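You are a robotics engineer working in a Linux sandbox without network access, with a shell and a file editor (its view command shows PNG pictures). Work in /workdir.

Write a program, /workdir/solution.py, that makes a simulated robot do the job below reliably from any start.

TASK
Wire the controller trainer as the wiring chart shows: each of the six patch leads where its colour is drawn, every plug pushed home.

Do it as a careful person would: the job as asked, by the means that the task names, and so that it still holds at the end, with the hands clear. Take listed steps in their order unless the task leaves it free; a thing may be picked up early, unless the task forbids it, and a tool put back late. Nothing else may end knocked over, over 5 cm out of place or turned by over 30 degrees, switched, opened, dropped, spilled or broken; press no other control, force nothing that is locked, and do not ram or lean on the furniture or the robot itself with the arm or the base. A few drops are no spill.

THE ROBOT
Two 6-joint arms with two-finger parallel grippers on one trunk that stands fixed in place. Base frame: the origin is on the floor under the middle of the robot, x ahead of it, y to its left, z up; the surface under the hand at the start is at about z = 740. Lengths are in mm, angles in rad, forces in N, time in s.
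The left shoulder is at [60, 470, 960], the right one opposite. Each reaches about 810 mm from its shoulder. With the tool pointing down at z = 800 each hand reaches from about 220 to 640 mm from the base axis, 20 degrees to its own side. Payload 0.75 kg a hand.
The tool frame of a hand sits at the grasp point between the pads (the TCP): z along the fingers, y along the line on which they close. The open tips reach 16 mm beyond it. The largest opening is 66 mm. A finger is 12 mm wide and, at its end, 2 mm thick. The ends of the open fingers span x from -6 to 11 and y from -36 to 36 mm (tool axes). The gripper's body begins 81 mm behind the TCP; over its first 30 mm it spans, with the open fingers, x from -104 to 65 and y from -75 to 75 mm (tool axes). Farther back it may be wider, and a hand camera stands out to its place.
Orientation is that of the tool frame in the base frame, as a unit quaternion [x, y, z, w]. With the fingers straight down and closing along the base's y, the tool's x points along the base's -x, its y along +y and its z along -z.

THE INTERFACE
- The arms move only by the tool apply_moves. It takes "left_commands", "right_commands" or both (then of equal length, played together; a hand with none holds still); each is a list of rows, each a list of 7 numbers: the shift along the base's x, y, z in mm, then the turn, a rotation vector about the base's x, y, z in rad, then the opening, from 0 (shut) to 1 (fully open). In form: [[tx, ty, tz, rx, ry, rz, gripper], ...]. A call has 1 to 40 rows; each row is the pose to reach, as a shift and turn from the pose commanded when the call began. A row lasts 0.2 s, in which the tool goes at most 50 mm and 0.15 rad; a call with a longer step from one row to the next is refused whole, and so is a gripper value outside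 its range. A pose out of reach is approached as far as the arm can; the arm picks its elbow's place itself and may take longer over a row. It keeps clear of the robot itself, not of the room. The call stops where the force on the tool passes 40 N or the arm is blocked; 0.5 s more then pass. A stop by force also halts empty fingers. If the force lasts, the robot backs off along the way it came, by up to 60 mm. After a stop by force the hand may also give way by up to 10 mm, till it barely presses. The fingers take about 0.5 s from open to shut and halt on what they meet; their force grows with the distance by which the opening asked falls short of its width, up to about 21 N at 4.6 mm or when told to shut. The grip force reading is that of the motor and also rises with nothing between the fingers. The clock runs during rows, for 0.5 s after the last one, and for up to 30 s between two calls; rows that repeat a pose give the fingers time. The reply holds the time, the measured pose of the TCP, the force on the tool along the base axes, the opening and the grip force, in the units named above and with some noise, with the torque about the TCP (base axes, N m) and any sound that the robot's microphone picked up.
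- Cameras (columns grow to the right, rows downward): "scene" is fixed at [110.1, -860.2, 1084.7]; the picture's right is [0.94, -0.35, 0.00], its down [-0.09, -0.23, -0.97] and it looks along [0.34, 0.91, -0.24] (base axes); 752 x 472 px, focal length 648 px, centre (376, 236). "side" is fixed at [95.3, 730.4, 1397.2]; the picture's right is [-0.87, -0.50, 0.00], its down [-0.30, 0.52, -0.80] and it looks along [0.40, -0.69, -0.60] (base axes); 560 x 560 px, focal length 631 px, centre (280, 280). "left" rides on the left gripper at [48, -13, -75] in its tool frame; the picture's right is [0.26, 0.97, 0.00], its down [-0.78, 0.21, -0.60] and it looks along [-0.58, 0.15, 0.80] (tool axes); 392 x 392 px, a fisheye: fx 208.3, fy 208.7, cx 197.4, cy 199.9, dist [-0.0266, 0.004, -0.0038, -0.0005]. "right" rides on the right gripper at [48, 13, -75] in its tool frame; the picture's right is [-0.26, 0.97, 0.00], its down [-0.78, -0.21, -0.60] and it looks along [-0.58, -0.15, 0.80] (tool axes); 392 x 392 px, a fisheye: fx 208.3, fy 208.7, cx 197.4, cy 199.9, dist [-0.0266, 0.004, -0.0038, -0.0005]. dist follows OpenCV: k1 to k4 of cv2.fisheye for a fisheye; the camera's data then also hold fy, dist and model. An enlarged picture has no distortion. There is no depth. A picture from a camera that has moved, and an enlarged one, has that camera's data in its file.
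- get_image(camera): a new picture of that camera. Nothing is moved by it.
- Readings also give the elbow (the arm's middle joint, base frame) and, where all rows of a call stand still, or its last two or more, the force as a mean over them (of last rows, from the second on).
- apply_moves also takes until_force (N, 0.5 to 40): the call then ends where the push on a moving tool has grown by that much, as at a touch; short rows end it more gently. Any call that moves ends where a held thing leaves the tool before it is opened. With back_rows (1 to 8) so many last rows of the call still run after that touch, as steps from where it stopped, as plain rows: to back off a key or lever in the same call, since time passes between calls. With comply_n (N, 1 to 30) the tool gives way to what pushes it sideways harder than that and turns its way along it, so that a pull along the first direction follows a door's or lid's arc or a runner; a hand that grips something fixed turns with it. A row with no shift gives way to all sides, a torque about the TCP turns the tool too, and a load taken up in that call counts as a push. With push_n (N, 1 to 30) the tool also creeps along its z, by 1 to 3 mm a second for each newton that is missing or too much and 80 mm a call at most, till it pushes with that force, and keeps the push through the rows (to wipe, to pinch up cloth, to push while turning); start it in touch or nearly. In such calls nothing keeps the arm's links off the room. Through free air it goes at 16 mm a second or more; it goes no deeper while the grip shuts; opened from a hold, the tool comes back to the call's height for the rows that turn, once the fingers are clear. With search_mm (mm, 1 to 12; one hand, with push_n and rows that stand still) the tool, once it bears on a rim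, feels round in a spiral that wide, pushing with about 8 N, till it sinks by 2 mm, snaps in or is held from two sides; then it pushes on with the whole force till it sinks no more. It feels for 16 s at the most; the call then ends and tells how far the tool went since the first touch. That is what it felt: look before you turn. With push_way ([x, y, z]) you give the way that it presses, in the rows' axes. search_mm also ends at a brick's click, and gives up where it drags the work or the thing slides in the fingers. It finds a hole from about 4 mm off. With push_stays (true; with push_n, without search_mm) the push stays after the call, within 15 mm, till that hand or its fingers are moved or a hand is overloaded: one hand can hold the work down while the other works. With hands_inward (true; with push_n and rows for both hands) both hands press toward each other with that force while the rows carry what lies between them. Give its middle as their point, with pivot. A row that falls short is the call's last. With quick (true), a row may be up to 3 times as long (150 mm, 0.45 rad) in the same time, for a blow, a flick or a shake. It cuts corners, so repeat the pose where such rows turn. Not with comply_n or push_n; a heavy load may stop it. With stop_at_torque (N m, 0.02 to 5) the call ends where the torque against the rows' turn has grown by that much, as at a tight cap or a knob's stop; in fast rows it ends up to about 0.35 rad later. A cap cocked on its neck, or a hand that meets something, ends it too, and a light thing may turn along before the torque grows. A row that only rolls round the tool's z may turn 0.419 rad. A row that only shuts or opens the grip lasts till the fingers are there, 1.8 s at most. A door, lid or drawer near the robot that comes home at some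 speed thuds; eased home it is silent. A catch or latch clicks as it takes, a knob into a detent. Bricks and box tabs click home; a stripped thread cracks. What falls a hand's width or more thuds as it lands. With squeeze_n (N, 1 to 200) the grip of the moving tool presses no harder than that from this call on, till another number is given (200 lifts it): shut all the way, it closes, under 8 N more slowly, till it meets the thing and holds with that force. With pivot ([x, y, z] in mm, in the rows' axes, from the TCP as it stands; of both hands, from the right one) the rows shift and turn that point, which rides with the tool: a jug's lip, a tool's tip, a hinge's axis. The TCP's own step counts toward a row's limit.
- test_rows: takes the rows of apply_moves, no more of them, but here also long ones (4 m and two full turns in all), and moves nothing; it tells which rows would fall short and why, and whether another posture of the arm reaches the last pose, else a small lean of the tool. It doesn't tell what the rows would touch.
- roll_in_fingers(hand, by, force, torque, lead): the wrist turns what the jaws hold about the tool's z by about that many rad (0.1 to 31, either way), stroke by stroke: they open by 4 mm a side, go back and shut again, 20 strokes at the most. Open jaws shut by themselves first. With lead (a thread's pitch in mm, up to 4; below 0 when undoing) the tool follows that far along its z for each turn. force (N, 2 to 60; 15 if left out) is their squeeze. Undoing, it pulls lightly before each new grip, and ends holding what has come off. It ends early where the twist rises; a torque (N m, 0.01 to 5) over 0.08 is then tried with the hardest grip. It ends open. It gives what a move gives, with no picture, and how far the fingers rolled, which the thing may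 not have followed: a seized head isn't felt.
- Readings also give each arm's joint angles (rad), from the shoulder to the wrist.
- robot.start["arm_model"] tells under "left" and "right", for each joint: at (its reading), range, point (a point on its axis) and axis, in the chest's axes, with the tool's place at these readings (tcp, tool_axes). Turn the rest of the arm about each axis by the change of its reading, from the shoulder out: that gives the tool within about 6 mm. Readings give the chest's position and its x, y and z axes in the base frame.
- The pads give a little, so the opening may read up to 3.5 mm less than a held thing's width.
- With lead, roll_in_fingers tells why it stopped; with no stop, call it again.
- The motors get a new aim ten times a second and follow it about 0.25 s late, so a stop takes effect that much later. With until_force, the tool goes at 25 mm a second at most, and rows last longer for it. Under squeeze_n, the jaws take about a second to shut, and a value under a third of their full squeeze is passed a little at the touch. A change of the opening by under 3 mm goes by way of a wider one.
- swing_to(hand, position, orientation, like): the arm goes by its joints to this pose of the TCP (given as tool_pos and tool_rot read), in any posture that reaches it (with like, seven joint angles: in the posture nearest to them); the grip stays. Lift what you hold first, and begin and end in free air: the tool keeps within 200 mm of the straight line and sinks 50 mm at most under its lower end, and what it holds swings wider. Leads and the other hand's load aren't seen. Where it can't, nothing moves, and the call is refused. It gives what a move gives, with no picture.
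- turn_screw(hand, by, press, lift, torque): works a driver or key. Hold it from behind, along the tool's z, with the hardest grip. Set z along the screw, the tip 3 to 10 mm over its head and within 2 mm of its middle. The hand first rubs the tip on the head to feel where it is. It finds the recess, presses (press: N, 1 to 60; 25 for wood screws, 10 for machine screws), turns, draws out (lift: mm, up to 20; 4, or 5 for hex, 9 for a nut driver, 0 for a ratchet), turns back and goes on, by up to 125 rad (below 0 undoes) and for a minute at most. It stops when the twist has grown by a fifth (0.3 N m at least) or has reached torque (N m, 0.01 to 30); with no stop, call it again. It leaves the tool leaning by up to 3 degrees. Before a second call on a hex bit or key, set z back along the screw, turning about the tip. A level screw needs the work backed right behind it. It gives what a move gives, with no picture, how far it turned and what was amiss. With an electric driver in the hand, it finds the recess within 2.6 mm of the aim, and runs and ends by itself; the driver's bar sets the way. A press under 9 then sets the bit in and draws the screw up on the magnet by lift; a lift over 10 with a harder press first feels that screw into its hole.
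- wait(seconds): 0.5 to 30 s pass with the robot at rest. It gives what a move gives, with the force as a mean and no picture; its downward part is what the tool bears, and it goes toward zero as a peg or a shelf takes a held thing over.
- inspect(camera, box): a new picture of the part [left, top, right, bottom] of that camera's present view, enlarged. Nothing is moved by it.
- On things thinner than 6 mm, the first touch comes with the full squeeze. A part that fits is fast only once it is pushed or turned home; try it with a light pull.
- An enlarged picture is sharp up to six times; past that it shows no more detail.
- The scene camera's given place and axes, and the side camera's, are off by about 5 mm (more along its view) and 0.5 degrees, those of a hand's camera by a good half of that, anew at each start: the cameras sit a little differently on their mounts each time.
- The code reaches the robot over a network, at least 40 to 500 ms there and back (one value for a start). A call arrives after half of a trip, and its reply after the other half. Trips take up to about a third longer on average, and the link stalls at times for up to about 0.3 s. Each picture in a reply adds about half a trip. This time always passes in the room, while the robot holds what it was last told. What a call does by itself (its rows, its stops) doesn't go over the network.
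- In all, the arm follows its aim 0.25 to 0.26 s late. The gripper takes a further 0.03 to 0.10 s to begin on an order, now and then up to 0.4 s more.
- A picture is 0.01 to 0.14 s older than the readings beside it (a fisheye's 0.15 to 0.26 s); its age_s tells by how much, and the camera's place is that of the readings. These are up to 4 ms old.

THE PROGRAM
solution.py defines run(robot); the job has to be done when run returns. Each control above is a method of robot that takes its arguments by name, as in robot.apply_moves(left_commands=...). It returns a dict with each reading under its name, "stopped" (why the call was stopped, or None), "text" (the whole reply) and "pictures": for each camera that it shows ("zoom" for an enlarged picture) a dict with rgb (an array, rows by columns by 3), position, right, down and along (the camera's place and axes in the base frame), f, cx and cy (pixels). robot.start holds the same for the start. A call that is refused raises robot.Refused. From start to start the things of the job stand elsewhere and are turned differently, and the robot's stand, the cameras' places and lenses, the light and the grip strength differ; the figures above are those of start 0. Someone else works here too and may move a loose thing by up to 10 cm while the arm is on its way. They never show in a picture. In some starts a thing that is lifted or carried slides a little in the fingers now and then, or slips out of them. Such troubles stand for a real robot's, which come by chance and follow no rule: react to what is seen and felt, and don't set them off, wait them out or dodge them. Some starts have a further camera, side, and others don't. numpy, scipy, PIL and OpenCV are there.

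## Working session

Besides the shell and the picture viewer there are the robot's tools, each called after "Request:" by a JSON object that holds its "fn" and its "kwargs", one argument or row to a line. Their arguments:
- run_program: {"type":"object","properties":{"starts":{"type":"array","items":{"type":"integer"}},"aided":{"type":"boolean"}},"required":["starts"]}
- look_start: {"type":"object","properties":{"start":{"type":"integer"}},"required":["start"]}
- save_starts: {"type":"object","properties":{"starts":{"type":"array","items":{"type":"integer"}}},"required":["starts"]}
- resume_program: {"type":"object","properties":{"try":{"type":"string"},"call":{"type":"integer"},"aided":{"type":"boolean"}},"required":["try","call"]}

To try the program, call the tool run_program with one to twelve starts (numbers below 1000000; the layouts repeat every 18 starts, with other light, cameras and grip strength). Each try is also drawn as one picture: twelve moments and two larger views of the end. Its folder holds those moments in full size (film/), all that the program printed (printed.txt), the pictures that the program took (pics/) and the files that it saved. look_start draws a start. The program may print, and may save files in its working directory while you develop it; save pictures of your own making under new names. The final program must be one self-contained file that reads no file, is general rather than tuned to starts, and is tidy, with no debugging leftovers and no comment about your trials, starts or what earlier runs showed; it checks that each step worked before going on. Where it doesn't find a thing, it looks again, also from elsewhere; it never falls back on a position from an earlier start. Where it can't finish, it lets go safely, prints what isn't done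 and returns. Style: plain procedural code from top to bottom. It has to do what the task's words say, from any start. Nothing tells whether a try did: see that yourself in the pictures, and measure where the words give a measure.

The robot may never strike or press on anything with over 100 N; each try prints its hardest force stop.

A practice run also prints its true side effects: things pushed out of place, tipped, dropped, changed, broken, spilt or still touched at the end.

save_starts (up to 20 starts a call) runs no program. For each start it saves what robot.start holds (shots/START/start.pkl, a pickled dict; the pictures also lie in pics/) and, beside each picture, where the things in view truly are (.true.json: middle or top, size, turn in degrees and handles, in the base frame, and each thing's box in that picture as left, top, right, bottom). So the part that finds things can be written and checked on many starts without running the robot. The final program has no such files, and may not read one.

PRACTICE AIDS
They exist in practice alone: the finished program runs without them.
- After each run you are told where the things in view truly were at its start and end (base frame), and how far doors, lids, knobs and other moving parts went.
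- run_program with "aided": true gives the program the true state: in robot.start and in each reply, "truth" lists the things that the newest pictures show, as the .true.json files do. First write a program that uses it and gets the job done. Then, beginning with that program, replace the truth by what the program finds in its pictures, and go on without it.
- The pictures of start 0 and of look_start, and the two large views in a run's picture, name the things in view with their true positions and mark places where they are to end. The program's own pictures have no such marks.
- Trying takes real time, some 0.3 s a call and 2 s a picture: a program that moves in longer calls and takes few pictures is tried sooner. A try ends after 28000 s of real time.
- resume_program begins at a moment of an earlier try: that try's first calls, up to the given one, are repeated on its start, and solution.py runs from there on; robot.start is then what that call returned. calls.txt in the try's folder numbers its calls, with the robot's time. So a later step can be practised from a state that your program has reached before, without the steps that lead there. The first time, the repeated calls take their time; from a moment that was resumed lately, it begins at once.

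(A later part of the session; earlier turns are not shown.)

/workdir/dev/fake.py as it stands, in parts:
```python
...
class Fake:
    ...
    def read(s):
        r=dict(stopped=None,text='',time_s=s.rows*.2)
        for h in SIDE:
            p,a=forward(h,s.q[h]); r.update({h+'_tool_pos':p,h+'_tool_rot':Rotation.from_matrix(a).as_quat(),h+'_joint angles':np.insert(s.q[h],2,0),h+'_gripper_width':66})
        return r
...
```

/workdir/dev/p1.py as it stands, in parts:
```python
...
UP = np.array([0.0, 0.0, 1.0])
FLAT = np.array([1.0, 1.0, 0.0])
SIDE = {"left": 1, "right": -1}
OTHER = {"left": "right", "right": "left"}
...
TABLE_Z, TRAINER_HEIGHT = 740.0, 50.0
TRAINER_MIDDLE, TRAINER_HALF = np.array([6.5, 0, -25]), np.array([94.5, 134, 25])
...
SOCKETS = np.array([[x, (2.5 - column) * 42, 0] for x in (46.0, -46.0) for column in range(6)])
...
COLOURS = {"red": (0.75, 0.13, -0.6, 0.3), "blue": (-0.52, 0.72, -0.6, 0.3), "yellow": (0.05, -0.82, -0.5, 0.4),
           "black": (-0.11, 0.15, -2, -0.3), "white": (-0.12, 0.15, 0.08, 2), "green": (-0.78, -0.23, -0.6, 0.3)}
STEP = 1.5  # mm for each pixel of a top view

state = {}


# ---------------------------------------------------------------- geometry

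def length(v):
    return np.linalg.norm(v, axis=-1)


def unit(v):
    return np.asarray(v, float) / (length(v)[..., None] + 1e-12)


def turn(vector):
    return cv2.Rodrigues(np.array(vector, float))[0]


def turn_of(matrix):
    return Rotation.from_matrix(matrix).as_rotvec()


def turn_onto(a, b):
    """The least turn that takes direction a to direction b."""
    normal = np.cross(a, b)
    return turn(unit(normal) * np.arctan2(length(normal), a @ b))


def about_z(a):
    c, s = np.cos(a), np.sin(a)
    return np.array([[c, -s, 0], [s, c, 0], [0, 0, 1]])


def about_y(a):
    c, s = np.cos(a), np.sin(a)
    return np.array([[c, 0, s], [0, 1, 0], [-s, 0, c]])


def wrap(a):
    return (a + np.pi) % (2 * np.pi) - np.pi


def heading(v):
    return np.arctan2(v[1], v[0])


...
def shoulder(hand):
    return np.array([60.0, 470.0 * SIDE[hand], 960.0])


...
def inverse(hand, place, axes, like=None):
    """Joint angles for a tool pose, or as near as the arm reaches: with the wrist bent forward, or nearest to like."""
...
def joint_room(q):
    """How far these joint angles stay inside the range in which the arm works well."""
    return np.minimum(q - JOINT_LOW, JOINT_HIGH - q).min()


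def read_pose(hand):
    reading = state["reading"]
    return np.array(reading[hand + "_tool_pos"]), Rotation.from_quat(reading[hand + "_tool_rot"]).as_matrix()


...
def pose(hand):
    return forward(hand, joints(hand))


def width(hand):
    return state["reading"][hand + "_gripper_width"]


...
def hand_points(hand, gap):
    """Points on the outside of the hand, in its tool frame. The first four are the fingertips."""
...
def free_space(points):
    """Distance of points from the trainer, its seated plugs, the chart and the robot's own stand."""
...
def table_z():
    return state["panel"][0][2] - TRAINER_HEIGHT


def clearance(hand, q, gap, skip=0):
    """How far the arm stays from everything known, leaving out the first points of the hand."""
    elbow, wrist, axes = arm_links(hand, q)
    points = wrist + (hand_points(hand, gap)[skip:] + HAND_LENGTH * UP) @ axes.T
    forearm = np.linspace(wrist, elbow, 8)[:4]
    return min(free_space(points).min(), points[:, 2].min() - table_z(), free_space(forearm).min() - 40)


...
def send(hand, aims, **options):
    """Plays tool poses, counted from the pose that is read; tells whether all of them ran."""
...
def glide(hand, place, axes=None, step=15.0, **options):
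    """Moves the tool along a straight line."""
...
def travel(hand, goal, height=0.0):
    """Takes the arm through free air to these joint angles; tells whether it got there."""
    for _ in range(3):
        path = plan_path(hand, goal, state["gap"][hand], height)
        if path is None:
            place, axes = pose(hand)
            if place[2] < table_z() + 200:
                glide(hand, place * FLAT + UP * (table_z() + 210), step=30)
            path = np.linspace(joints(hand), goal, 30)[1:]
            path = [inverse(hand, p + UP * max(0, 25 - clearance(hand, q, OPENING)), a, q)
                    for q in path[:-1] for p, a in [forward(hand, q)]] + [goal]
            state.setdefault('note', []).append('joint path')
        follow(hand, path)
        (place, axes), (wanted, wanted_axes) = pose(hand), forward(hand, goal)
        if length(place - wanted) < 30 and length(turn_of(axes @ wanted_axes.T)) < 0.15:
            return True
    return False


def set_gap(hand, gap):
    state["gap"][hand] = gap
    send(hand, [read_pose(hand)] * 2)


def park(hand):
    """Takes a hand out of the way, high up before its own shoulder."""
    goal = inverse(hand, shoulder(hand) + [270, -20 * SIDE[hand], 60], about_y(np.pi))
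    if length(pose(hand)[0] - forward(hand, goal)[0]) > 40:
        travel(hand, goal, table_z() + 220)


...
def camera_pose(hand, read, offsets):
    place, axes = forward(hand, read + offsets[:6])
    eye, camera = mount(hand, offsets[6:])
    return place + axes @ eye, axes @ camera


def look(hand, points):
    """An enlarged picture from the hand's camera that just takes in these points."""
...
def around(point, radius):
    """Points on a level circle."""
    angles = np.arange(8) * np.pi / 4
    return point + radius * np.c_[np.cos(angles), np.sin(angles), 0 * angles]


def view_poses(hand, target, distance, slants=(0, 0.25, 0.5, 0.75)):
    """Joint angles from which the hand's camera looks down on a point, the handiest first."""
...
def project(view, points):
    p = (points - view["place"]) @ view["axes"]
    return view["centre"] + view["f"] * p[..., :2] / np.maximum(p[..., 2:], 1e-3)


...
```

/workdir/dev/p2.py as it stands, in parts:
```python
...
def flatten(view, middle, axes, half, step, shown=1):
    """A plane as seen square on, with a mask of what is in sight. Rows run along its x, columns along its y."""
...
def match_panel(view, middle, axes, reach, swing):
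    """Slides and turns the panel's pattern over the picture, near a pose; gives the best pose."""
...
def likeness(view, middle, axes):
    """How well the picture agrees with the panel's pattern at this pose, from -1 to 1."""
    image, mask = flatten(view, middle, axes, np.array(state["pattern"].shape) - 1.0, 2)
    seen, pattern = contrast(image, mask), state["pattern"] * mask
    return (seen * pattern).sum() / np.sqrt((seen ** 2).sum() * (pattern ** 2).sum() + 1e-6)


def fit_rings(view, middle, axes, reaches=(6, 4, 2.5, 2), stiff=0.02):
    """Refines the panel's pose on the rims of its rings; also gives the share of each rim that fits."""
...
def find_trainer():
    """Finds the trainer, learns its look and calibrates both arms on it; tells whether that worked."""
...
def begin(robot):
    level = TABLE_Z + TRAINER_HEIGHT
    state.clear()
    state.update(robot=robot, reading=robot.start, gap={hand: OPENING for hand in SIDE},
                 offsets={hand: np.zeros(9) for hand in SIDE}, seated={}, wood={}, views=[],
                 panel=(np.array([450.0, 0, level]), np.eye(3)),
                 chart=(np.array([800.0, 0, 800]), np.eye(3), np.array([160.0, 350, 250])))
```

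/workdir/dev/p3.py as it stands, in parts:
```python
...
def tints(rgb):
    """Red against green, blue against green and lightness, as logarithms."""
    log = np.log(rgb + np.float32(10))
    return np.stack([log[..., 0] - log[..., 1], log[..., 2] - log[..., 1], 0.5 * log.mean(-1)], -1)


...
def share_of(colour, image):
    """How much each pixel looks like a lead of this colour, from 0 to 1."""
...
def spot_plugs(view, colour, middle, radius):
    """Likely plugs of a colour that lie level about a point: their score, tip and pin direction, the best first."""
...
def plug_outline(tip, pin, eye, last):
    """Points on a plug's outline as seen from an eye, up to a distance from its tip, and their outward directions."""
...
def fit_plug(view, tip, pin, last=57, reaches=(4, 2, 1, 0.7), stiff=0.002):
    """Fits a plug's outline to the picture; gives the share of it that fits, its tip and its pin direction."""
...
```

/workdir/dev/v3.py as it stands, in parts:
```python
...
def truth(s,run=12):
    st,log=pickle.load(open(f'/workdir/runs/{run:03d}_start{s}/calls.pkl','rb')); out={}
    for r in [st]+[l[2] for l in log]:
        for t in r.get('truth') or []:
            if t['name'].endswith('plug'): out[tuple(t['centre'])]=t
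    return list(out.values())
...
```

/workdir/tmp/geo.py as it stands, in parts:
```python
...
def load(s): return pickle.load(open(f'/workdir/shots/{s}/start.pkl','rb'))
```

View /workdir/tmp/a.png

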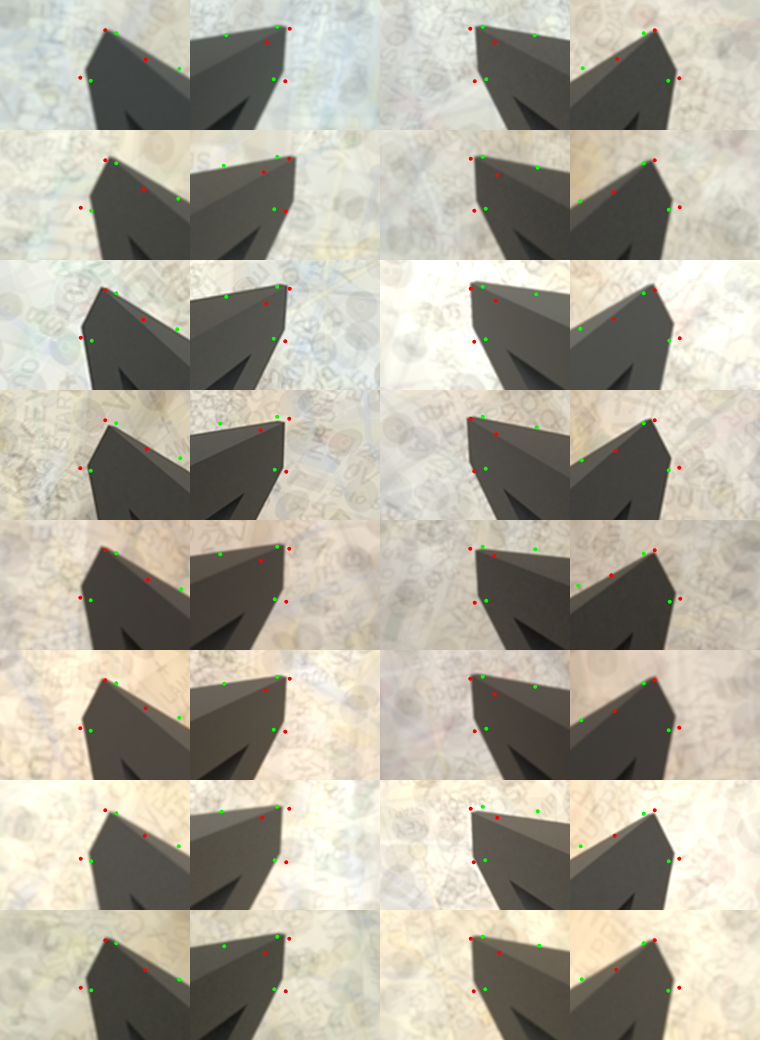

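```bash
cd /workdir/dev; cat > p4.py <<'EOF'
from p3 import *
#CUT


# ---------------------------------------------------------------- the chart

def locate_chart(view):
    """The pose of the panel's drawing on the chart, or None. The drawing is a little larger than the panel."""
    shrunk = dict(view, place=view["place"] / CHART_SCALE)
    panel = state["panel"][0]
    poses = [match_panel(shrunk, np.array([x, panel[1], table_z() + 146]) / CHART_SCALE,
                         about_z(yaw) @ about_y(-CHART_LEAN), (20, 170), 0)
             for x in panel[0] + np.arange(170, 400, 14) for yaw in np.arange(-0.4, 0.41, 0.1)]
    poses = [fit_rings(shrunk, *found)[:2] for found in sorted(poses, key=lambda found: -likeness(shrunk, *found))[:3]]
    middle, axes = max(poses, key=lambda found: likeness(shrunk, *found))
    state['note'].append(('chart',round(likeness(shrunk, middle, axes),2),(middle*CHART_SCALE).round(),np.degrees([heading(-axes[:,2]),np.arccos(axes[2,2])]).round()))
    return (middle * CHART_SCALE, axes) if likeness(shrunk, middle, axes) > 0.6 else None


def read_dots(view, middle, axes):
    """The tints of the drawn sockets that are in sight, against the drawing as a whole."""
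    image, mask = flatten(view, middle, axes * CHART_SCALE, (90, 130), 1)
    image = tints(image)
    image -= np.median(image[mask > 0], axis=0) + [-COLOURS["white"][0], -COLOURS["white"][1], 0]
    spots = [np.s_[int(x) + 87:int(x) + 94, int(y) + 127:int(y) + 134] for x, y, _ in SOCKETS]
    return {socket: np.median(image[spot], axis=(0, 1)) for socket, spot in enumerate(spots) if mask[spot].all()}


def pair_dots(dots):
    """The two sockets of each colour, or None if the dots' colours are not clear."""
    names = list(COLOURS)
    misfit = np.array([[length(dots[socket] - [red, blue, np.clip(dots[socket][2], least, greatest)])
                        for red, blue, least, greatest in COLOURS.values()] for socket in range(len(SOCKETS))])
    sockets, ends = linear_sum_assignment(np.repeat(misfit, 2, axis=1))
    state['note'].append(misfit[sockets, ends // 2].round(2))
    if (misfit[sockets, ends // 2] > misfit.min(1) + 0.05).any():
        return None
    return {name: sockets[ends // 2 == index].tolist() for index, name in enumerate(names)}


def read_chart(hand):
    """Finds the chart and reads which sockets each colour joins; None if it can't be read."""
    target, dots = state["panel"][0] * FLAT + [260, 0, table_z() + 130], {}
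    for attempt in range(8):
        park(OTHER[hand])
        options = view_poses(hand, target, 330, (0.9, 1.05, 1.2))
        if options and travel(hand, options[attempt // 2 * 3 % len(options)], table_z() + 200):
            view = look(hand, around(target, 250))
            found = locate_chart(view)
            if found:
                target, axes = found
                state["chart"] = target + axes @ CHART_MIDDLE, axes, CHART_HALF
                dots.update(read_dots(view, target, axes))
                wiring = len(dots) == len(SOCKETS) and pair_dots(dots)
                if wiring:
                    return wiring
        hand = OTHER[hand]
    return None
EOF
python - <<'EOF'
s=open('p1.py').read()
s=s.replace('''
PLUG = ''','''CHART_SCALE, CHART_LEAN = 1.03, np.radians(60)
CHART_MIDDLE, CHART_HALF = np.array([-14, 0, -10]), np.array([158, 218, 14])  # the sheet, from its drawing

PLUG = ''',1)
s=s.replace("            state.setdefault('note', []).append('joint path')","            state['note'].append('joint path')")
open('p1.py','w').write(s)
s=open('p2.py').read()
s=s.replace("views=[],","views=[], note=[],")
open('p2.py','w').write(s)
EOF
cat > v9.py <<'EOF'
from p4 import *
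import pickle,time
np.set_printoptions(precision=2,suppress=True,linewidth=170)
for s in (0,1,2,4,5,7,11,12,14,15):
    views,st=pickle.load(open(f'/workdir/runs/012_start{s}/views.pkl','rb')); state.update(st); dots={}
    for v in views:
        if v['axes'][2,2]<-0.75: continue
        state['note']=[]; t=time.time(); f=locate_chart(v)
        if f: dots.update(read_dots(v,*f))
        print(s,state['note'],len(dots),round(time.time()-t,1),st['panel'][0].round())
    if len(dots)==12: print(pair_dots(dots),state['note'][-1])
EOF
python v9.py
```

```text
0 [('chart', np.float32(0.72), array([707., -50., 887.]), array([-3., 60.]))] 11 1.4 [479.  16. 790.]
0 [('chart', np.float32(0.77), array([706., -52., 887.]), array([-3., 60.]))] 12 1.4 [479.  16. 790.]
{'red': [0, 6], 'blue': [1, 9], 'yellow': [2, 8], 'black': [3, 7], 'white': [4, 11], 'green': [5, 10]} [0.36 0.13 0.49 0.03 0.05 0.15 0.32 0.01 0.48 0.13 0.19 0.05]
1 [('chart', np.float32(0.73), array([687., -28., 883.]), array([-1., 60.]))] 9 1.4 [413.  18. 787.]
1 [('chart', np.float32(0.77), array([684., -29., 886.]), array([-2., 61.]))] 12 1.4 [413.  18. 787.]
{'red': [0, 6], 'blue': [1, 9], 'yellow': [2, 8], 'black': [3, 7], 'white': [4, 11], 'green': [5, 10]} [0.31 0.12 0.45 0.03 0.04 0.29 0.34 0.02 0.48 0.11 0.31 0.03]
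2 [('chart', np.float32(0.73), array([704., -62., 886.]), array([-7., 60.]))] 9 1.1 [475. -21. 791.]
2 [('chart', np.float32(0.74), array([704., -62., 888.]), array([-7., 60.]))] 11 1.1 [475. -21. 791.]
4 [('chart', np.float32(0.71), array([623.,  -2., 888.]), array([ 4., 60.]))] 9 1.4 [392.  76. 791.]
4 [('chart', np.float32(0.78), array([622.,  -1., 886.]), array([ 4., 60.]))] 12 1.6 [392.  76. 791.]
{'red': [0, 6], 'blue': [1, 9], 'yellow': [2, 8], 'black': [3, 7], 'white': [4, 11], 'green': [5, 10]} [0.35 0.12 0.46 0.01 0.06 0.28 0.34 0.01 0.45 0.1  0.28 0.05]
5 [('chart', np.float32(0.75), array([ 740., -250.,  887.]), array([ 7., 60.]))] 11 1.3 [ 472. -133.  791.]
5 [('chart', np.float32(0.79), array([ 742., -250.,  886.]), array([ 6., 60.]))] 11 1.3 [ 472. -133.  791.]
7 [('chart', np.float32(0.72), array([720., 133., 888.]), array([-7., 60.]))] 9 1.6 [470.  67. 790.]
7 [('chart', np.float32(0.69), array([720., 132., 884.]), array([-7., 60.]))] 12 1.5 [470.  67. 790.]
{'red': [0, 6], 'blue': [1, 9], 'yellow': [2, 8], 'black': [3, 7], 'white': [4, 11], 'green': [5, 10]} [0.23 0.12 0.49 0.03 0.03 0.28 0.21 0.04 0.33 0.12 0.27 0.03]
11 [('chart', np.float32(0.69), array([727., -26., 886.]), array([ 5., 60.]))] 9 1.3 [502. -94. 790.]
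11 [('chart', np.float32(0.67), array([727., -27., 889.]), array([ 5., 60.]))] 10 1.3 [502. -94. 790.]
12 [('chart', np.float32(0.67), array([734., -65., 888.]), array([ 0., 60.]))] 8 1.5 [ 487. -138.  791.]
12 [('chart', np.float32(0.66), array([736., -64., 889.]), array([-0., 60.]))] 9 1.5 [ 487. -138.  791.]
14 [('chart', np.float32(0.7), array([707., -20., 888.]), array([ 5., 60.]))] 9 1.3 [437. -91. 790.]
14 [('chart', np.float32(0.7), array([709., -17., 886.]), array([ 5., 60.]))] 11 1.3 [437. -91. 790.]
15 [('chart', np.float32(0.75), array([718.,   4., 890.]), array([ 4., 61.]))] 10 1.6 [410.  19. 791.]
15 [('chart', np.float32(0.74), array([719.,   3., 887.]), array([ 3., 60.]))] 12 1.6 [410.  19. 791.]
{'red': [0, 6], 'blue': [1, 9], 'yellow': [2, 8], 'black': [3, 7], 'white': [4, 11], 'green': [5, 10]} [0.31 0.11 0.45 0.05 0.04 0.29 0.33 0.05 0.45 0.12 0.27 0.05]
```

```bash
cd /workdir/dev; python - <<'EOF'
s=open('p4.py').read()
a=s.index('    names = list(COLOURS)'); b=s.index('def read_chart')
s=s[:a]+'''    shares = np.array([share_of(colour, np.array([dots[socket] for socket in sorted(dots)])) for colour in COLOURS])
    ends, sockets = linear_sum_assignment(np.repeat(shares, 2, axis=0), maximize=True)
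    state['note'].append(shares[ends // 2, sockets].round(2))
    if shares[ends // 2, sockets].min() < 0.35:
        return None
    return dict(zip(COLOURS, np.sort(sockets.reshape(-1, 2)).tolist()))


'''+s[b:]
s=s.replace("> 0.6 else None","> 0.5 else None")
open('p4.py','w').write(s)
EOF
python v9.py | grep red
cat > p5.py <<'EOF'
from p4 import *
#CUT


# ---------------------------------------------------------------- finding loose plugs

def body(plug):
    """The middle of a plug, which is given by its tip and the direction of its pin."""
    return plug[0] - 30 * plug[1]


def rest_level(point):
    """The height of a plug's axis when it lies at this place, on the table or on the trainer."""
    middle, axes = state["panel"]
    local = (point - middle) @ axes - TRAINER_MIDDLE
    return 6.05 + (middle[2] if (np.abs(local[:2]) < TRAINER_HALF[:2]).all() else table_z())


def likely_plugs(view, colour, middle, radius):
    """Candidates for loose plugs of a colour about a point, on the table and on the trainer."""
    found = []
    for level in {rest_level(point) for point in [*around(middle, radius), *around(middle, radius / 2), middle]}:
        found += [(score, (tip, pin)) for score, tip, pin in spot_plugs(view, colour, middle * FLAT + level * UP, radius)
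                  if score > 0.4 and rest_level(tip - 30 * pin) == level]
    return sorted(found, key=lambda candidate: -candidate[0])


def confirm_plug(hand, colour, plug):
    """Takes a close picture of a lying plug and fits its outline; gives its exact pose, or None if it is not one."""
    view = look(hand, around(body(plug), 45))
    options = [fit_plug(view, *candidate) for _, candidate in likely_plugs(view, colour, body(plug), 60)
               if length(body(candidate) - body(plug)) < 22]
    share, tip, pin = max(options, key=lambda option: option[0], default=(0, *plug))
    log('confirm', colour, round(share, 2), body((tip, pin)), np.degrees(heading(pin)).round(), pin[2].round(2), view=view, plug=(tip, pin))
    return (tip, unit(pin * FLAT)) if share > 0.55 else None


def view_spot(spot, radius):
    """Looks down on a place with the nearer hand that can; gives the picture, or None."""
    for hand in sorted(SIDE, key=lambda hand: length(spot - shoulder(hand)) + 0.3 * length(spot - pose(hand)[0])):
        options = view_poses(hand, spot, 300)
        if options:
            make_room(hand, spot)
            if travel(hand, options[0], table_z() + 180):
                return look(hand, around(spot, radius))
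    return None


def make_room(hand, spot):
    """Parks the other hand unless it is well away from this one's work."""
    other = pose(OTHER[hand])[0]
    if SIDE[hand] * (min(spot, pose(hand)[0], key=lambda point: SIDE[hand] * point[1])[1] - other[1]) < 450:
        park(OTHER[hand])


def search_spots():
    """Places that together cover the table round the trainer."""
    middle = state["panel"][0] * FLAT + UP * (table_z() + 6)
    return [middle + [x, y, 0] for x, y in ((-60, 230), (70, 260), (70, 410), (-70, 410), (-150, 0), (-60, -230),
                                            (70, -260), (70, -410), (-70, -410), (60, 0), (-170, 180), (-170, -180))]


def find_plugs(colour, count):
    """So many loose plugs of a colour: sought where they were last seen, then everywhere."""
    found = []
    hints = [body(plug) for plug in state["loose"].get(colour, [])]
    spots = ([np.mean(hints, axis=0)] if len(hints) > 1 and length(hints[0] - hints[1]) < 130 else []) + hints
    spots += sorted(search_spots(), key=lambda spot: min([length(spot - hint) for hint in hints], default=0))
    for spot in spots:
        if any(length(spot - body(plug)) < 15 for plug in found):
            continue
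        view = view_spot(spot, 170)
        for _, plug in likely_plugs(view, colour, spot, 190)[:4] if view else []:
            if all(length(body(plug) - body(other)) > 11 for other in found):
                plug = confirm_plug(view["hand"], colour, plug)
                if plug and all(length(body(plug) - body(other)) > 9 for other in found):
                    found.append(plug)
            if len(found) == count:
                state["loose"][colour] = found
                return found
    state["loose"][colour] = found
    return found


def survey():
    """Looks the table over and notes where each lead's plugs seem to lie."""
    seen = {colour: [] for colour in COLOURS}
    for spot in search_spots()[:9]:
        view = view_spot(spot, 190)
        for colour in COLOURS if view else []:
            seen[colour] += likely_plugs(view, colour, spot, 180)
    for colour, candidates in seen.items():
        plugs = []
        for _, plug in sorted(candidates, key=lambda candidate: -candidate[0]):
            if all(length(body(plug) - body(other)) > 18 for other in plugs):
                plugs.append(plug)
        state["loose"][colour] = plugs[:2]


# ---------------------------------------------------------------- planning grasps

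def grasp_pose(plug, grasp):
    """The tool pose that holds a lying plug with the fingertips down on what it lies on.

    A grasp is the angle from the fingers to the pin, the roll about the plug and the turn about the fingers.
    """
    (tip, pin), (angle, roll, flip) = plug, grasp
    axes = about_z(heading(pin)) @ turn([roll, 0, 0]) @ about_y(np.pi / 2 + angle) @ about_z(flip)
    place = tip - GRIP_AT * pin - axes @ PAD
    lowest = (hand_points("left", GRASP_GAP)[:4] @ axes[2]).min()
    return place * FLAT + UP * (rest_level(body(plug)) - 6.05 - lowest), axes


def grasp_cost(hand, plug, grasp):
    """How awkward a grasp is; infinite where the arm can't do it."""
    place, axes = grasp_pose(plug, grasp)
    room = np.inf
    for back in (0, 60):
        q = inverse(hand, place - back * axes[:, 2], axes)
        room = min(room, joint_room(q))
        if room < 0.06:
            return np.inf
    points = place + hand_points(hand, GRASP_GAP) @ axes.T
    if rest_level(body(plug)) > table_z() + 20:
        points = points + 12 * UP
    free = min(free_space(points).min(), clearance(hand, inverse(hand, place, axes), GRASP_GAP, skip=8) + 2)
    if free < 4:
        return np.inf
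    return 3 * abs(grasp[1]) + 4 * max(0, 0.25 - room) + max(0, 20 - free) / 10


def ready_grasp(hand, plug):
    """The best grasp after which the plug can be turned upright and plugged in, with its cost."""
    return min((grasp_cost(hand, plug, grasp) + 4 * abs(grasp[0] - READY_ANGLE), grasp)
               for grasp in itertools.product(READY_ANGLE + np.array([0, -0.09, 0.09]), (0, -0.15, 0.15, -0.3, 0.3), [np.pi]))


def socket_place(socket):
    middle, axes = state["panel"]
    return middle + axes @ SOCKETS[socket]


def upright_pose(held, point, bearing):
    """The tool pose that puts a held plug's tip at a point, pin down, with the fingers pointing along a bearing."""
    axes = turn_onto(held[1], -UP)
    axes = about_z(bearing - heading(axes[:, 2])) @ axes
    return point - axes @ held[0], axes


def best_bearing(hand, socket, held=None):
    """The best direction from which a hand plugs into a socket, with its cost."""
    pin = about_y(READY_ANGLE)[:, 2]
    held = held or (PAD + GRIP_AT * pin, pin)
    point, options = socket_place(socket), [(np.inf, 0)]
    for bearing in np.arange(-2.4, 2.41, 0.08):
        low, high = (inverse(hand, *upright_pose(held, point + height * UP, bearing)) for height in (-14, 70))
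        room = min(joint_room(low), joint_room(high))
        if room > 0.04:
            eye = camera_pose(hand, low, np.r_[np.zeros(6), state["offsets"][hand][6:]])[0]
            free = clearance(hand, low, RELEASE_GAP)
            hidden = free_space(np.linspace(eye, point + 20 * UP, 12)[1:-2]).min() < 6
            if free > 3:
                options.append((4 * max(0, 0.35 - room) + max(0, 18 - free) / 5 + hidden + 0.3 * abs(low[3]), bearing))
    return min(options)


def staging_places():
    """Plug poses on the table before and beside the trainer."""
    middle, axes = state["panel"]
    spots = [(x, y) for x in (-125, -150, -175) for y in range(-240, 241, 40)]
    spots += [(x, side * y) for x in (-80, -40, 0) for y in (180, 210, 240) for side in (1, -1)]
    return [(middle + axes @ [x, y, 6.05 - TRAINER_HEIGHT] + 30 * pin, pin)
            for x, y in spots for pin in (about_z(angle)[:, 0] for angle in np.arange(-5, 6) * 0.35)]


def plan_move(colour, plug, taker, socket):
    """A hand, a grasp and a place to lay the plug, so that the taker can plug it in from there, or at least reach it."""
    grasps = list(itertools.product(np.radians([50, 65, 90, 115, 130]), (0, -0.3, 0.3), (0, np.pi)))
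    picks = [(cost, hand, grasp) for hand in SIDE for grasp in grasps for cost in [grasp_cost(hand, plug, grasp)]
             if cost < np.inf]
    others = [other for name, plugs in state["loose"].items() for other in plugs if other is not plug]
    anchors = [socket_place(seated) for seated, name in state["seated"].items() if name == colour]
    places = []
    for place in staging_places():
        ends = np.array([place[0], place[0] - 75 * place[1]])
        crowd = sum(max(0, 60 - length(body(place) - body(other))) / 12 for other in others)
        crowd += sum(max(0, 30 - length(body(place) - body(other) + back * other[1])) / 25
                     for other in others for back in (60, 100, 140))
        strain = max(length(ends[1] - anchor) for anchor in anchors + [socket_place(socket)])
        if free_space(ends).min() > 15 and strain < 260:
            cost = min(grasp_cost(taker, place, (READY_ANGLE, 0, np.pi)), 8 + grasp_cost(taker, place, (np.pi / 2, 0, 0)))
            edge = max(0, -(body(place) - state["panel"][0]) @ state["panel"][1][:, 0] - 150) / 25
            places.append((cost + crowd + edge + strain / 100 + abs(wrap(heading(place[1]) - heading(plug[1]))) / 2, place))
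    best = (np.inf, None, None, None)
    for cost, place in sorted(places, key=lambda option: option[0]):
        for pick_cost, hand, grasp in picks:
            if cost + pick_cost < best[0]:
                total = cost + pick_cost + grasp_cost(hand, place, grasp)
                best = (total, hand, grasp, place) if total < best[0] else best
    return best
EOF
cat > log.py <<'EOF'
EOF
python - <<'EOF'
s=open('p1.py').read()
s=s.replace('''STEP = 1.5''','''PAD, GRIP_AT = np.array([0.4, 0, 11]), 35  # where the pads grip: in the tool frame, and from the plug's tip
READY_ANGLE = np.radians(51)  # between the fingers and the pin
GRASP_GAP, RELEASE_GAP = 23.0, 23.0
STEP = 1.5''',1)
s=s.replace('''state = {}
''','''state = {}
#DEBUG
def log(*a, **k):
    if state.get('logger'): state['logger'](*a, **k)
#END
''',1)
open('p1.py','w').write(s)
s=open('p2.py').read()
s=s.replace("wood={},","wood={}, loose={},")
open('p2.py','w').write(s)
EOF
cat > v10.py <<'EOF'
from p5 import *
from v3 import truth
import pickle,time
np.set_printoptions(precision=2,suppress=True,linewidth=170)
W={'red': [0, 6], 'blue': [1, 9], 'yellow': [2, 8], 'black': [3, 7], 'white': [4, 11], 'green': [5, 10]}
for s in (0,1,2,4,5,7,11,12,14,15):
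    views,st=pickle.load(open(f'/workdir/runs/012_start{s}/views.pkl','rb')); state.update(st); state['note']=[]
    m,a=locate_chart(views[5]); state['chart']=(m+a@CHART_MIDDLE,a,CHART_HALF); state['loose']={}
    for t in truth(s):
        pin=about_z(np.radians(t['yaw']+90))[:,0]; state['loose'].setdefault(t['name'].split()[0],[]).append((np.array(t['centre'])+28.5*pin,pin))
    t=time.time(); B={h:[best_bearing(h,k) for k in range(12)] for h in SIDE}
    print('start',s,st['panel'][0].round(),round(time.time()-t,2))
    for h in SIDE: print('  ',h[0],' '.join(f'{c:3.1f}@{np.degrees(b):3.0f}' if c<99 else '   -   ' for c,b in B[h]))
    out=[]
    for c,plugs in state['loose'].items():
        for p in plugs:
            k=W[c][0]; tot=min((ready_grasp(h,p)[0]+B[h][k][0],h) for h in SIDE)
            if tot[0]<9: out.append(f'{c[:3]}:{tot[1][0]}{tot[0]:.1f}')
            else:
                h=min(SIDE,key=lambda h:B[h][k][0]); t=time.time(); b=plan_move(c,p,h,k)
                out.append(f'{c[:3]}:MOVE {b[0]:.1f}'+(f' {b[1][0]}>{h[0]} {np.degrees(b[2]).round().astype(int).tolist()} to {((body(b[3])-st["panel"][0])@st["panel"][1])[:2].round().astype(int).tolist()}@{np.degrees(heading(b[3][1])):.0f} {time.time()-t:.1f}s' if b[1] else ''))
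    print('    ',' | '.join(out))
EOF
python v10.py
```

```text
{'red': [0, 6], 'blue': [1, 9], 'yellow': [2, 8], 'black': [3, 7], 'white': [4, 11], 'green': [5, 10]} [0.83 0.76 0.98 0.98 1.   1.   1.   0.99 0.78 0.77 0.98 0.97]
{'red': [0, 6], 'blue': [1, 9], 'yellow': [2, 8], 'black': [3, 7], 'white': [4, 11], 'green': [5, 10]} [0.85 0.7  0.99 0.99 0.99 0.99 1.   0.98 0.87 0.79 0.94 0.93]
{'red': [0, 6], 'blue': [1, 9], 'yellow': [2, 8], 'black': [3, 7], 'white': [4, 11], 'green': [5, 10]} [0.82 0.77 0.99 0.98 0.99 0.98 1.   1.   0.75 0.69 0.91 0.89]
{'red': [0, 6], 'blue': [1, 9], 'yellow': [2, 8], 'black': [3, 7], 'white': [4, 11], 'green': [5, 10]} [0.9  0.89 1.   0.99 0.99 0.98 0.97 0.95 0.86 0.84 0.97 0.97]
{'red': [0, 6], 'blue': [1, 9], 'yellow': [2, 8], 'black': [3, 7], 'white': [4, 11], 'green': [5, 10]} [0.81 0.74 1.   1.   0.97 0.97 0.93 0.91 0.79 0.76 0.97 0.95]
start 0 [479.  16. 790.] 0.39
   l 1.7@ 18 1.7@  5 1.8@ -9 2.0@-18 2.2@-28 2.4@-55 1.7@ 32 1.7@-115 1.7@-105 1.7@ -9 1.8@-23 2.1@-32
   r    -    2.4@ 37 2.2@ 69 1.9@ 18 1.8@ 73 1.7@  0 2.2@ 37 1.9@ 28 1.7@ 18 1.7@  5 1.7@105 1.7@-23
     red:MOVE 3.5 r>l [115, 0, 0] to [-150, 80]@-80 0.5s | red:MOVE 3.9 r>l [115, 0, 0] to [-150, 80]@-80 0.5s | blu:l2.4 | blu:l2.2 | bla:r4.4 | bla:r3.0 | yel:l2.2 | yel:l3.0 | gre:l2.7 | gre:l3.2
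start 1 [413.  18. 787.] 0.45
   l 1.7@-110 1.7@-105 1.7@-96 1.7@-87 1.9@-23 2.1@-32 1.6@ 41 1.6@-133 1.7@-124 1.7@-115 1.7@-14 1.8@-92
   r 2.4@ 41 2.1@ 78 1.9@ 23 1.7@ 87 1.7@ -5 1.7@-18 2.0@ 37 1.8@ 92 1.7@105 1.7@115 1.7@-18 1.6@-32
     red:r2.4 | red:r2.5 | blu:l1.7 | blu:l1.7 | bla:MOVE 4.7 r>l [90, 0, 180] to [-125, -200]@-80 0.4s | bla:r2.2 | yel:l2.1 | yel:l2.3 | gre:l2.3 | gre:l2.4
start 2 [475. -21. 791.] 0.4
   l 1.7@-87 1.7@-78 1.9@-18 2.2@-69 2.4@-37    -    1.7@ 23 1.7@  9 1.7@ -5 1.7@-87 2.0@-83 2.3@-78
   r 2.4@ 37 2.2@ 69 1.9@ 18 1.7@  9 1.7@ -5 1.7@-18 2.0@ 83 1.7@ 87 1.7@  5 1.7@ -9 1.7@-23 1.6@-37
     red:r2.9 | red:r2.5 | blu:l1.7 | blu:l1.8 | bla:r2.4 | bla:r1.7 | yel:l1.9 | yel:l2.0 | gre:MOVE 3.1 l>r [50, 0, 0] to [-125, -120]@-40 0.5s | gre:MOVE 3.1 l>r [50, 0, 0] to [-125, -120]@-40 0.5s
start 4 [392.  76. 791.] 0.46
   l 1.6@ 55 1.6@ 41 1.7@ 28 1.7@ 14 1.7@  0 1.7@-87 1.5@ 69 1.6@ 50 1.6@ 37 1.6@ 23 1.7@  9 1.7@ -9
   r    -    2.4@ 46 2.1@ 32 1.9@ 83 1.7@ 14 1.7@101 2.3@ 50 2.0@ 92 1.7@ 96 1.7@ 14 1.7@119 1.7@128
     red:MOVE 13.3 r>l [115, 0, 0] to [-125, 0]@-80 0.8s | red:MOVE 13.3 r>l [115, 0, 0] to [-125, 0]@-80 0.8s | blu:l2.5 | blu:l2.8 | bla:r3.1 | bla:r2.2 | yel:l2.0 | yel:l2.7 | gre:l3.4 | gre:l2.2
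start 5 [ 472. -133.  791.] 0.4
   l 2.2@-28 2.4@-60    -       -       -       -    1.7@-87 1.9@-83 2.2@-32 2.3@-73 2.6@-60    -   
   r 1.8@ 73 1.7@ 83 1.7@ 92 1.7@ 96 1.7@105 1.6@110 1.7@  0 1.7@-14 1.7@-28 1.6@-41 1.6@133 1.6@-73
     red:r2.5 | red:r2.9 | blu:l2.4 | blu:l2.4 | bla:r4.5 | bla:r3.5 | yel:r2.8 | yel:MOVE 4.1 l>r [90, 0, 180] to [-150, 120]@40 0.4s | gre:MOVE 3.8 l>r [50, 0, 0] to [-125, -40]@-60 0.6s | gre:MOVE 4.0 l>r [65, 0, 0] to [-125, 0]@-60 0.6s
start 7 [470.  67. 790.] 0.45
   l 1.7@ 37 1.7@ 23 1.7@  9 1.7@ -5 1.9@-73 2.1@-69 1.6@-133 1.6@ 37 1.7@ 23 1.7@  9 1.7@-96 1.8@-23
   r    -       -    2.4@ 41 2.2@ 69 2.0@ 73 1.8@ 14 2.4@ 69 2.2@ 37 2.0@ 28 1.7@ 87 1.7@  5 1.7@105
     red:MOVE 3.4 r>l [50, 0, 0] to [-125, 120]@60 0.5s | red:MOVE 3.4 r>l [50, 0, 0] to [-125, 120]@60 0.5s | blu:l2.6 | blu:l2.5 | bla:r3.0 | bla:r2.7 | yel:l2.1 | yel:l2.8 | gre:l2.8 | gre:l3.0
start 11 [502. -94. 790.] 0.37
   l 2.0@-18 2.2@-64 2.4@-41    -       -       -    1.7@ -5 1.8@-83 2.0@-28 2.3@-73 2.5@-60    -   
   r 2.1@ 23 1.9@ 14 1.7@ 73 1.7@ -9 1.7@ 87 1.7@ 92 1.7@ 87 1.7@ 96 1.7@105 1.7@-28 1.6@-41 1.6@-50
     red:r2.6 | red:r2.3 | blu:l3.3 | blu:l3.3 | bla:r2.6 | bla:r1.7 | yel:l2.4 | yel:l2.4 | gre:MOVE 3.4 l>r [65, 0, 0] to [-150, -40]@-60 0.5s | gre:MOVE 3.4 l>r [65, 0, 0] to [-150, -40]@-60 0.4s
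start 12 [ 487. -138.  791.] 0.42
   l 2.2@-28 2.4@-60    -       -       -       -    1.8@-18 2.0@-28 2.2@-37 2.4@-60    -       -   
   r 1.8@ 73 1.7@  0 1.7@ 87 1.7@ 92 1.7@ 96 1.7@101 1.7@101 1.7@110 1.7@115 1.6@124 1.6@128 1.6@133
     red:r2.9 | red:r3.3 | blu:l2.4 | blu:l2.4 | bla:r2.4 | bla:r2.6 | yel:r1.8 | yel:MOVE 5.5 l>r [90, -17, 180] to [-125, 240]@80 0.5s | gre:MOVE 4.7 l>r [50, 0, 0] to [-150, -40]@-60 0.5s | gre:MOVE 7.3 l>r [50, -17, 0] to [-150, -40]@-60 0.6s
start 14 [437. -91. 790.] 0.47
   l 1.7@ -9 1.9@-78 2.2@-73 2.4@-41    -       -    1.7@  5 1.7@ -9 1.7@-28 2.0@-87 2.3@-46 2.6@-64
   r 1.8@ 18 1.7@  5 1.7@ 96 1.7@-23 1.7@-32 1.6@-46 1.7@  5 1.7@ -9 1.7@124 1.6@133 1.6@-50 1.6@-64
     red:r2.8 | red:r2.6 | blu:l1.9 | blu:l1.9 | bla:r2.2 | bla:r2.6 | yel:l2.6 | yel:MOVE 5.5 l>r [65, 0, 0] to [-125, 0]@-60 0.5s | gre:MOVE 4.0 l>r [90, 0, 180] to [-150, 80]@100 0.6s | gre:MOVE 4.4 l>r [65, 0, 0] to [-125, -40]@-60 0.6s
start 15 [410.  19. 791.] 0.47
   l 1.7@ 28 1.7@ 14 1.7@-96 1.7@-14 1.8@-83 2.1@-32 1.6@ 46 1.6@ 32 1.7@ 18 1.7@-119 1.7@ -9 1.7@-101
   r 2.3@ 41 2.1@ 78 1.8@ 83 1.7@ 92 1.7@ -9 1.7@-23 2.1@ 87 1.8@ 92 1.7@105 1.7@  0 1.7@128 1.6@-32
     red:r2.5 | red:r2.7 | blu:l2.2 | blu:l2.5 | bla:MOVE 4.7 r>r [115, 17, 0] to [0, -240]@-20 0.4s | bla:r2.2 | yel:l3.1 | yel:MOVE 4.2 l>l [65, 0, 180] to [0, 180]@-80 0.4s | gre:l2.1 | gre:l2.4
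```

```bash
cd /workdir/dev; sed -i 's/free = clearance(hand, low, RELEASE_GAP)/free = clearance(hand, low, RELEASE_GAP, skip=8)/' p5.py; cat > p6.py <<'EOF'
from p5 import *
#CUT


# ---------------------------------------------------------------- handling plugs

def holding(hand):
    return 9.5 < width(hand) < 12.6


def in_room(hand, held):
    """A held plug's pose in the room, from its pose in the tool frame."""
    place, axes = pose(hand)
    return place + axes @ held[0], axes @ held[1]


def in_hand(hand, plug):
    """A plug's pose in the tool frame, centred between the pads."""
    place, axes = pose(hand)
    return (plug[0] - place) @ axes * [1, 0, 1], unit(plug[1] @ axes * [1, 0, 1])


def lower(hand, place, axes):
    """Sets the fingertips down at a pose, so that they just bear on what is under them."""
    glide(hand, place - 4 * UP, axes, step=6)
    for _ in range(2):
        short = pose(hand)[0][2] - place[2]
        if short > 1.5:
            glide(hand, place - 4 * UP, axes, step=6)


def withdraw(hand):
    """Opens the fingers a little and draws them back and up from a plug."""
    set_gap(hand, RELEASE_GAP)
    place, axes = pose(hand)
    glide(hand, place - 35 * axes[:, 2] + 10 * UP, step=10)


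def pick(hand, colour, plug, grasp):
    """Picks up a lying plug; gives its pose in the tool frame, or None."""
    make_room(hand, body(plug))
    set_gap(hand, GRASP_GAP)
    place, axes = grasp_pose(plug, grasp)
    if not travel(hand, inverse(hand, place - 65 * axes[:, 2], axes), table_z() + 160):
        return None
    for back in (45, 24):
        glide(hand, place - back * axes[:, 2], axes, step=8)
        seen = confirm_plug(hand, colour, plug)
        if not seen and back == 45:
            return None
        plug = seen or plug
        place, axes = grasp_pose(plug, grasp)
        if grasp_cost(hand, plug, grasp) == np.inf:
            return None
    glide(hand, place - 17 * axes[:, 2], axes, step=8)
    lower(hand, place, axes)
    log('down', (pose(hand)[0] - place) @ about_z(heading(plug[1])), np.degrees(turn_of(axes.T @ pose(hand)[1])))
    set_gap(hand, 0)
    held = in_hand(hand, plug)
    log('grip', width(hand), held[0], np.degrees(np.arctan2(held[1][0], held[1][2])).round())
    if holding(hand):
        glide(hand, pose(hand)[0] + 45 * UP)
        if holding(hand):
            return held
    withdraw(hand)
    return None


def see_held(hand, held):
    """Measures how a plug sits in the fingers; None if it can't be made out."""
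    tip, pin = in_room(hand, held)
    view = look(hand, around(tip - 12 * pin, 24))
    side = pose(hand)[1][:, 1]
    tries = [fit_plug(view, tip + shift * pin + across * side, pin, last=30, stiff=0.001)
             for shift, across in ((0, 0), (5, 0), (-5, 0), (0, 3), (0, -3))]
    share, tip, pin = max(tries, key=lambda found: found[0])
    place, axes = pose(hand)
    log('held', round(share, 2), (tip - place) @ axes, np.degrees(np.arctan2(pin @ axes[:, 0], pin @ axes[:, 2])).round(1), np.degrees(pin @ axes[:, 1]).round(1), view=view, plug=(tip, pin))
    return ((tip - place) @ axes, pin @ axes) if share > 0.5 else None


def lay_down(hand, held, plug, grasp):
    """Lays a held plug down at a pose."""
    make_room(hand, body(plug))
    place, axes = grasp_pose(plug, grasp)
    if travel(hand, inverse(hand, place + 40 * UP, axes), table_z() + 110):
        lower(hand, place + 3 * UP, axes)
    laid = in_room(hand, held)
    withdraw(hand)
    return laid[0] * FLAT + UP * rest_level(body(laid)), unit(laid[1] * FLAT)


def see_socket(hand, socket, reach):
    """Where a socket is, as the hand's camera sees it now; None if the panel can't be made out."""
    middle, axes = state["sighted"]
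    view = look(hand, around(middle + axes @ SOCKETS[socket], reach))
    middle, axes, shares = fit_rings(view, middle, axes, reaches=(5, 3, 2) if reach > 60 else (3, 2, 1.5), stiff=0.05)
    log('socket', shares[socket].round(2), shares.sum().round(1), middle + axes @ SOCKETS[socket] - socket_place(socket), np.degrees(turn_of(axes @ state['panel'][1].T)), view=view, panel=(middle, axes))
    if shares[socket] < 0.3 and shares.sum() < 1.5:
        return None
    state["sighted"] = middle, axes
    return middle + axes @ SOCKETS[socket]


def plug_in(hand, colour, held, socket):
    """Carries a held plug to its socket and pushes it home; tells whether it snapped in."""
    held = see_held(hand, held) or held
    cost, bearing = best_bearing(hand, socket, held)
    log('bearing', hand, socket, round(cost, 1), np.degrees(bearing).round())
    if cost == np.inf:
        return False
    target = socket_place(socket)
    make_room(hand, target)
    if not travel(hand, inverse(hand, *upright_pose(held, target + 70 * UP, bearing)), table_z() + 170):
        return False
    state["sighted"] = state["panel"]
    for height in (45, 20, 6, 5, 5, 5):
        if not holding(hand):
            return False
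        glide(hand, *upright_pose(held, target + height * UP, bearing), step=8)
        seen = see_socket(hand, socket, 90 if height > 30 else 45)
        target = target if seen is None else seen
        held = see_held(hand, held) or held
        tip, pin = in_room(hand, held)
        log('aim', height, tip - target, np.degrees(pin[:2]))
        if height < 10 and length((tip - target) * FLAT) < 1 and tip[2] - target[2] < 10:
            break
    send(hand, [read_pose(hand)] * 3, push_n=12, search_mm=4, push_way=[0, 0, -1])
    log('push', in_room(hand, held)[0] - target, [x for x in state["reading"]["text"].split('\n') if not x.startswith(('left_', 'right_', 'chest', 'time_s'))])
    return "snap" in state["reading"]["text"]


def put_back(hand, held):
    """Lays a plug that could not be plugged in down on the table."""
    withdraw(hand)


def connect(colour, socket):
    """One attempt to bring a loose plug of this colour into a socket; tells whether it is in."""
    plugs = find_plugs(colour, 2 - list(state["seated"].values()).count(colour))
    if not plugs:
        return False
    reach = {hand: best_bearing(hand, socket)[0] for hand in SIDE}
    cost, hand, grasp, plug = min(((cost + reach[hand], hand, grasp, plug) for hand in SIDE for plug in plugs
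                                   for cost, grasp in [ready_grasp(hand, plug)]), key=lambda option: option[0])
    log('plan', colour, socket, reach, round(cost, 1), hand, np.degrees(grasp).round())
    if cost == np.inf:
        taker = min(reach, key=reach.get)
        (cost, hand, grasp, place), plug = min(((plan_move(colour, plug, taker, socket), plug) for plug in plugs),
                                               key=lambda option: option[0][0])
        log('move', round(cost, 1), hand, grasp and np.degrees(grasp).round(), place and body(place), place and np.degrees(heading(place[1])).round())
        held = hand and pick(hand, colour, plug, grasp)
        if held:
            state["loose"][colour] = [lay_down(hand, held, place, grasp)] + [other for other in plugs if other is not plug]
        return False
    held = pick(hand, colour, plug, grasp)
    if not held:
        return False
    if not plug_in(hand, colour, held, socket):
        put_back(hand, held)
        return False
    withdraw(hand)
    state["seated"][socket] = colour
    state["loose"][colour] = [other for other in plugs if other is not plug]
    return True
EOF
cat > rec.py <<'EOF'
import pickle, numpy as np, cv2, os, time
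np.set_printoptions(precision=1,suppress=True,linewidth=250)
class Rec:
    def __init__(s,robot): s.r=robot; s.start=robot.start; s.Refused=robot.Refused; s.log=[]; s.truth=robot.start.get('truth'); s.n=0; s.k=0; s.t=0
    def __getattr__(s,name):
        def f(**kw):
            r=getattr(s.r,name)(**kw); s.n+=1; s.t=r.get('time_s',s.t)
            s.log.append((name,kw,{k:v for k,v in r.items() if k!='pictures'}))
            if r.get('truth'): s.truth=r['truth']
            if r.get('stopped'): s.logger('STOPPED',r['stopped'])
            return r
        return f
    def logger(s,*a,view=None,plug=None,panel=None):
        import p3
        tag=''
        if view is not None:
            s.k+=1; tag=f' #{s.k}'; os.makedirs('dbg',exist_ok=True)
            pickle.dump((view,plug,panel),open(f'dbg/{s.k:03d}.pkl','wb'))
        for n in p3.state['note']: a=a+('NOTE',n)
        p3.state['note'].clear()
        with open('log.txt','a') as f: print(f'[{s.n} {s.t:.0f}s{tag}]',*a,file=f)
    def snap(s,name):
        import p3
        pickle.dump({k:v for k,v in p3.state.items() if k not in('robot','reading','logger','views','sightings')},open(f'state_{s.n}.pkl','wb')); s.logger('=====',name)
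    def shot(s,label):
        import p3
        m=p3.state['panel'][0]; ims=[]
        for cam in ('scene','side'):
            c=s.start['pictures'].get(cam)
            if not c: continue
            d=m+[-20,0,10]-np.array(c['position']); z=d@c['along']; u,v=c['cx']+c['f']*(d@c['right'])/z,c['cy']+c['f']*(d@c['down'])/z; h=c['f']*250/z
            H,W=c['rgb'].shape[:2]; box=[max(0,int(u-h)),max(0,int(v-h*.7)),min(W,int(u+h)),min(H,int(v+h*.7))]
            im=s.inspect(camera=cam,box=box)['pictures']['zoom']['rgb'][...,::-1]; os.makedirs('dbg',exist_ok=True); cv2.imwrite(f'dbg/shot_{s.n:04d}_{cam}_{label}.jpg',im)
    def save(s): pickle.dump(({k:v for k,v in s.start.items() if k!='pictures'},s.log),open('calls.pkl','wb'))
EOF
cat > ../solution.py <<'EOF'
import sys, pickle, os, time; sys.path.insert(0,'/workdir/dev')
from p6 import *
from rec import Rec
def run(robot):
    robot=Rec(robot); begin(robot); state['logger']=robot.logger
    ok=find_trainer(); log('trainer',ok,state['panel'][0],state.get('rms'),*[f'{v[0]["hand"][0]}{v[4]:.2f}/{(v[3]>.6).sum()}' for v in state['views']])
    wiring=read_chart(min(SIDE,key=lambda h:length(pose(h)[0]-state['panel'][0]))); log(wiring); state['wiring']=wiring
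    survey(); log({c:[(body(p)[:2].round().tolist(),round(np.degrees(heading(p[1])))) for p in ps] for c,ps in state['loose'].items()})
    robot.snap('surveyed')
    for colour in ('yellow','black'):
        for socket in wiring[colour]:
            for attempt in range(3):
                ok=connect(colour,socket); robot.shot(f'{colour}{socket}'); robot.snap(f'{colour} {socket} {ok}')
                if ok: break
    print(state['seated'],time.process_time()); robot.save()
EOF
cat > dbg.py <<'EOF'
# usage: dbg.py run_start k1 k2 ... | run_start shots [camera]
import sys,glob,pickle
from p3 import *
run=glob.glob(f'/workdir/runs/{sys.argv[1]}*')[0]; ims=[]
if sys.argv[2]=='shots':
    fs=sorted(glob.glob(run+'/dbg/shot*'+(sys.argv[3] if len(sys.argv)>3 else '')+'*'))
    if len(sys.argv)>4: fs=fs[int(sys.argv[4]):int(sys.argv[5])]
    for f in fs:
        im=cv2.resize(cv2.imread(f),(520,364),interpolation=cv2.INTER_AREA); cv2.putText(im,f.split('shot_')[1][:-4],(3,14),0,.5,(0,255,255),1); ims.append(im)
    n=3
else:
    ks=[k for a in sys.argv[2:] for k in (range(int(a.split('-')[0]),int(a.split('-')[-1])+1))]
    for k in ks:
        view,plug,panel=pickle.load(open(f'{run}/dbg/{k:03d}.pkl','rb')); im=view['rgb'][...,::-1].copy(); P=[]
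        if plug is not None: P=plug_outline(*plug,view['place'],57)[0]
        if panel is not None: P=np.vstack([panel[0]+around(s,9)@panel[1].T for s in SOCKETS])
        if len(P):
            for p in project(view,P): cv2.circle(im,tuple(np.clip(p,-999,999).astype(int)),1,(255,0,255),-1)
        cv2.putText(im,str(k),(3,14),0,.5,(0,255,255),1); ims.append(im)
    n=4
while len(ims)%n and len(ims)>n: ims.append(ims[0]*0)
cv2.imwrite('/workdir/tmp/a.png',np.vstack([np.hstack(ims[i:i+n]) for i in range(0,len(ims),n)]))
EOF
```

```text
(no output)
```

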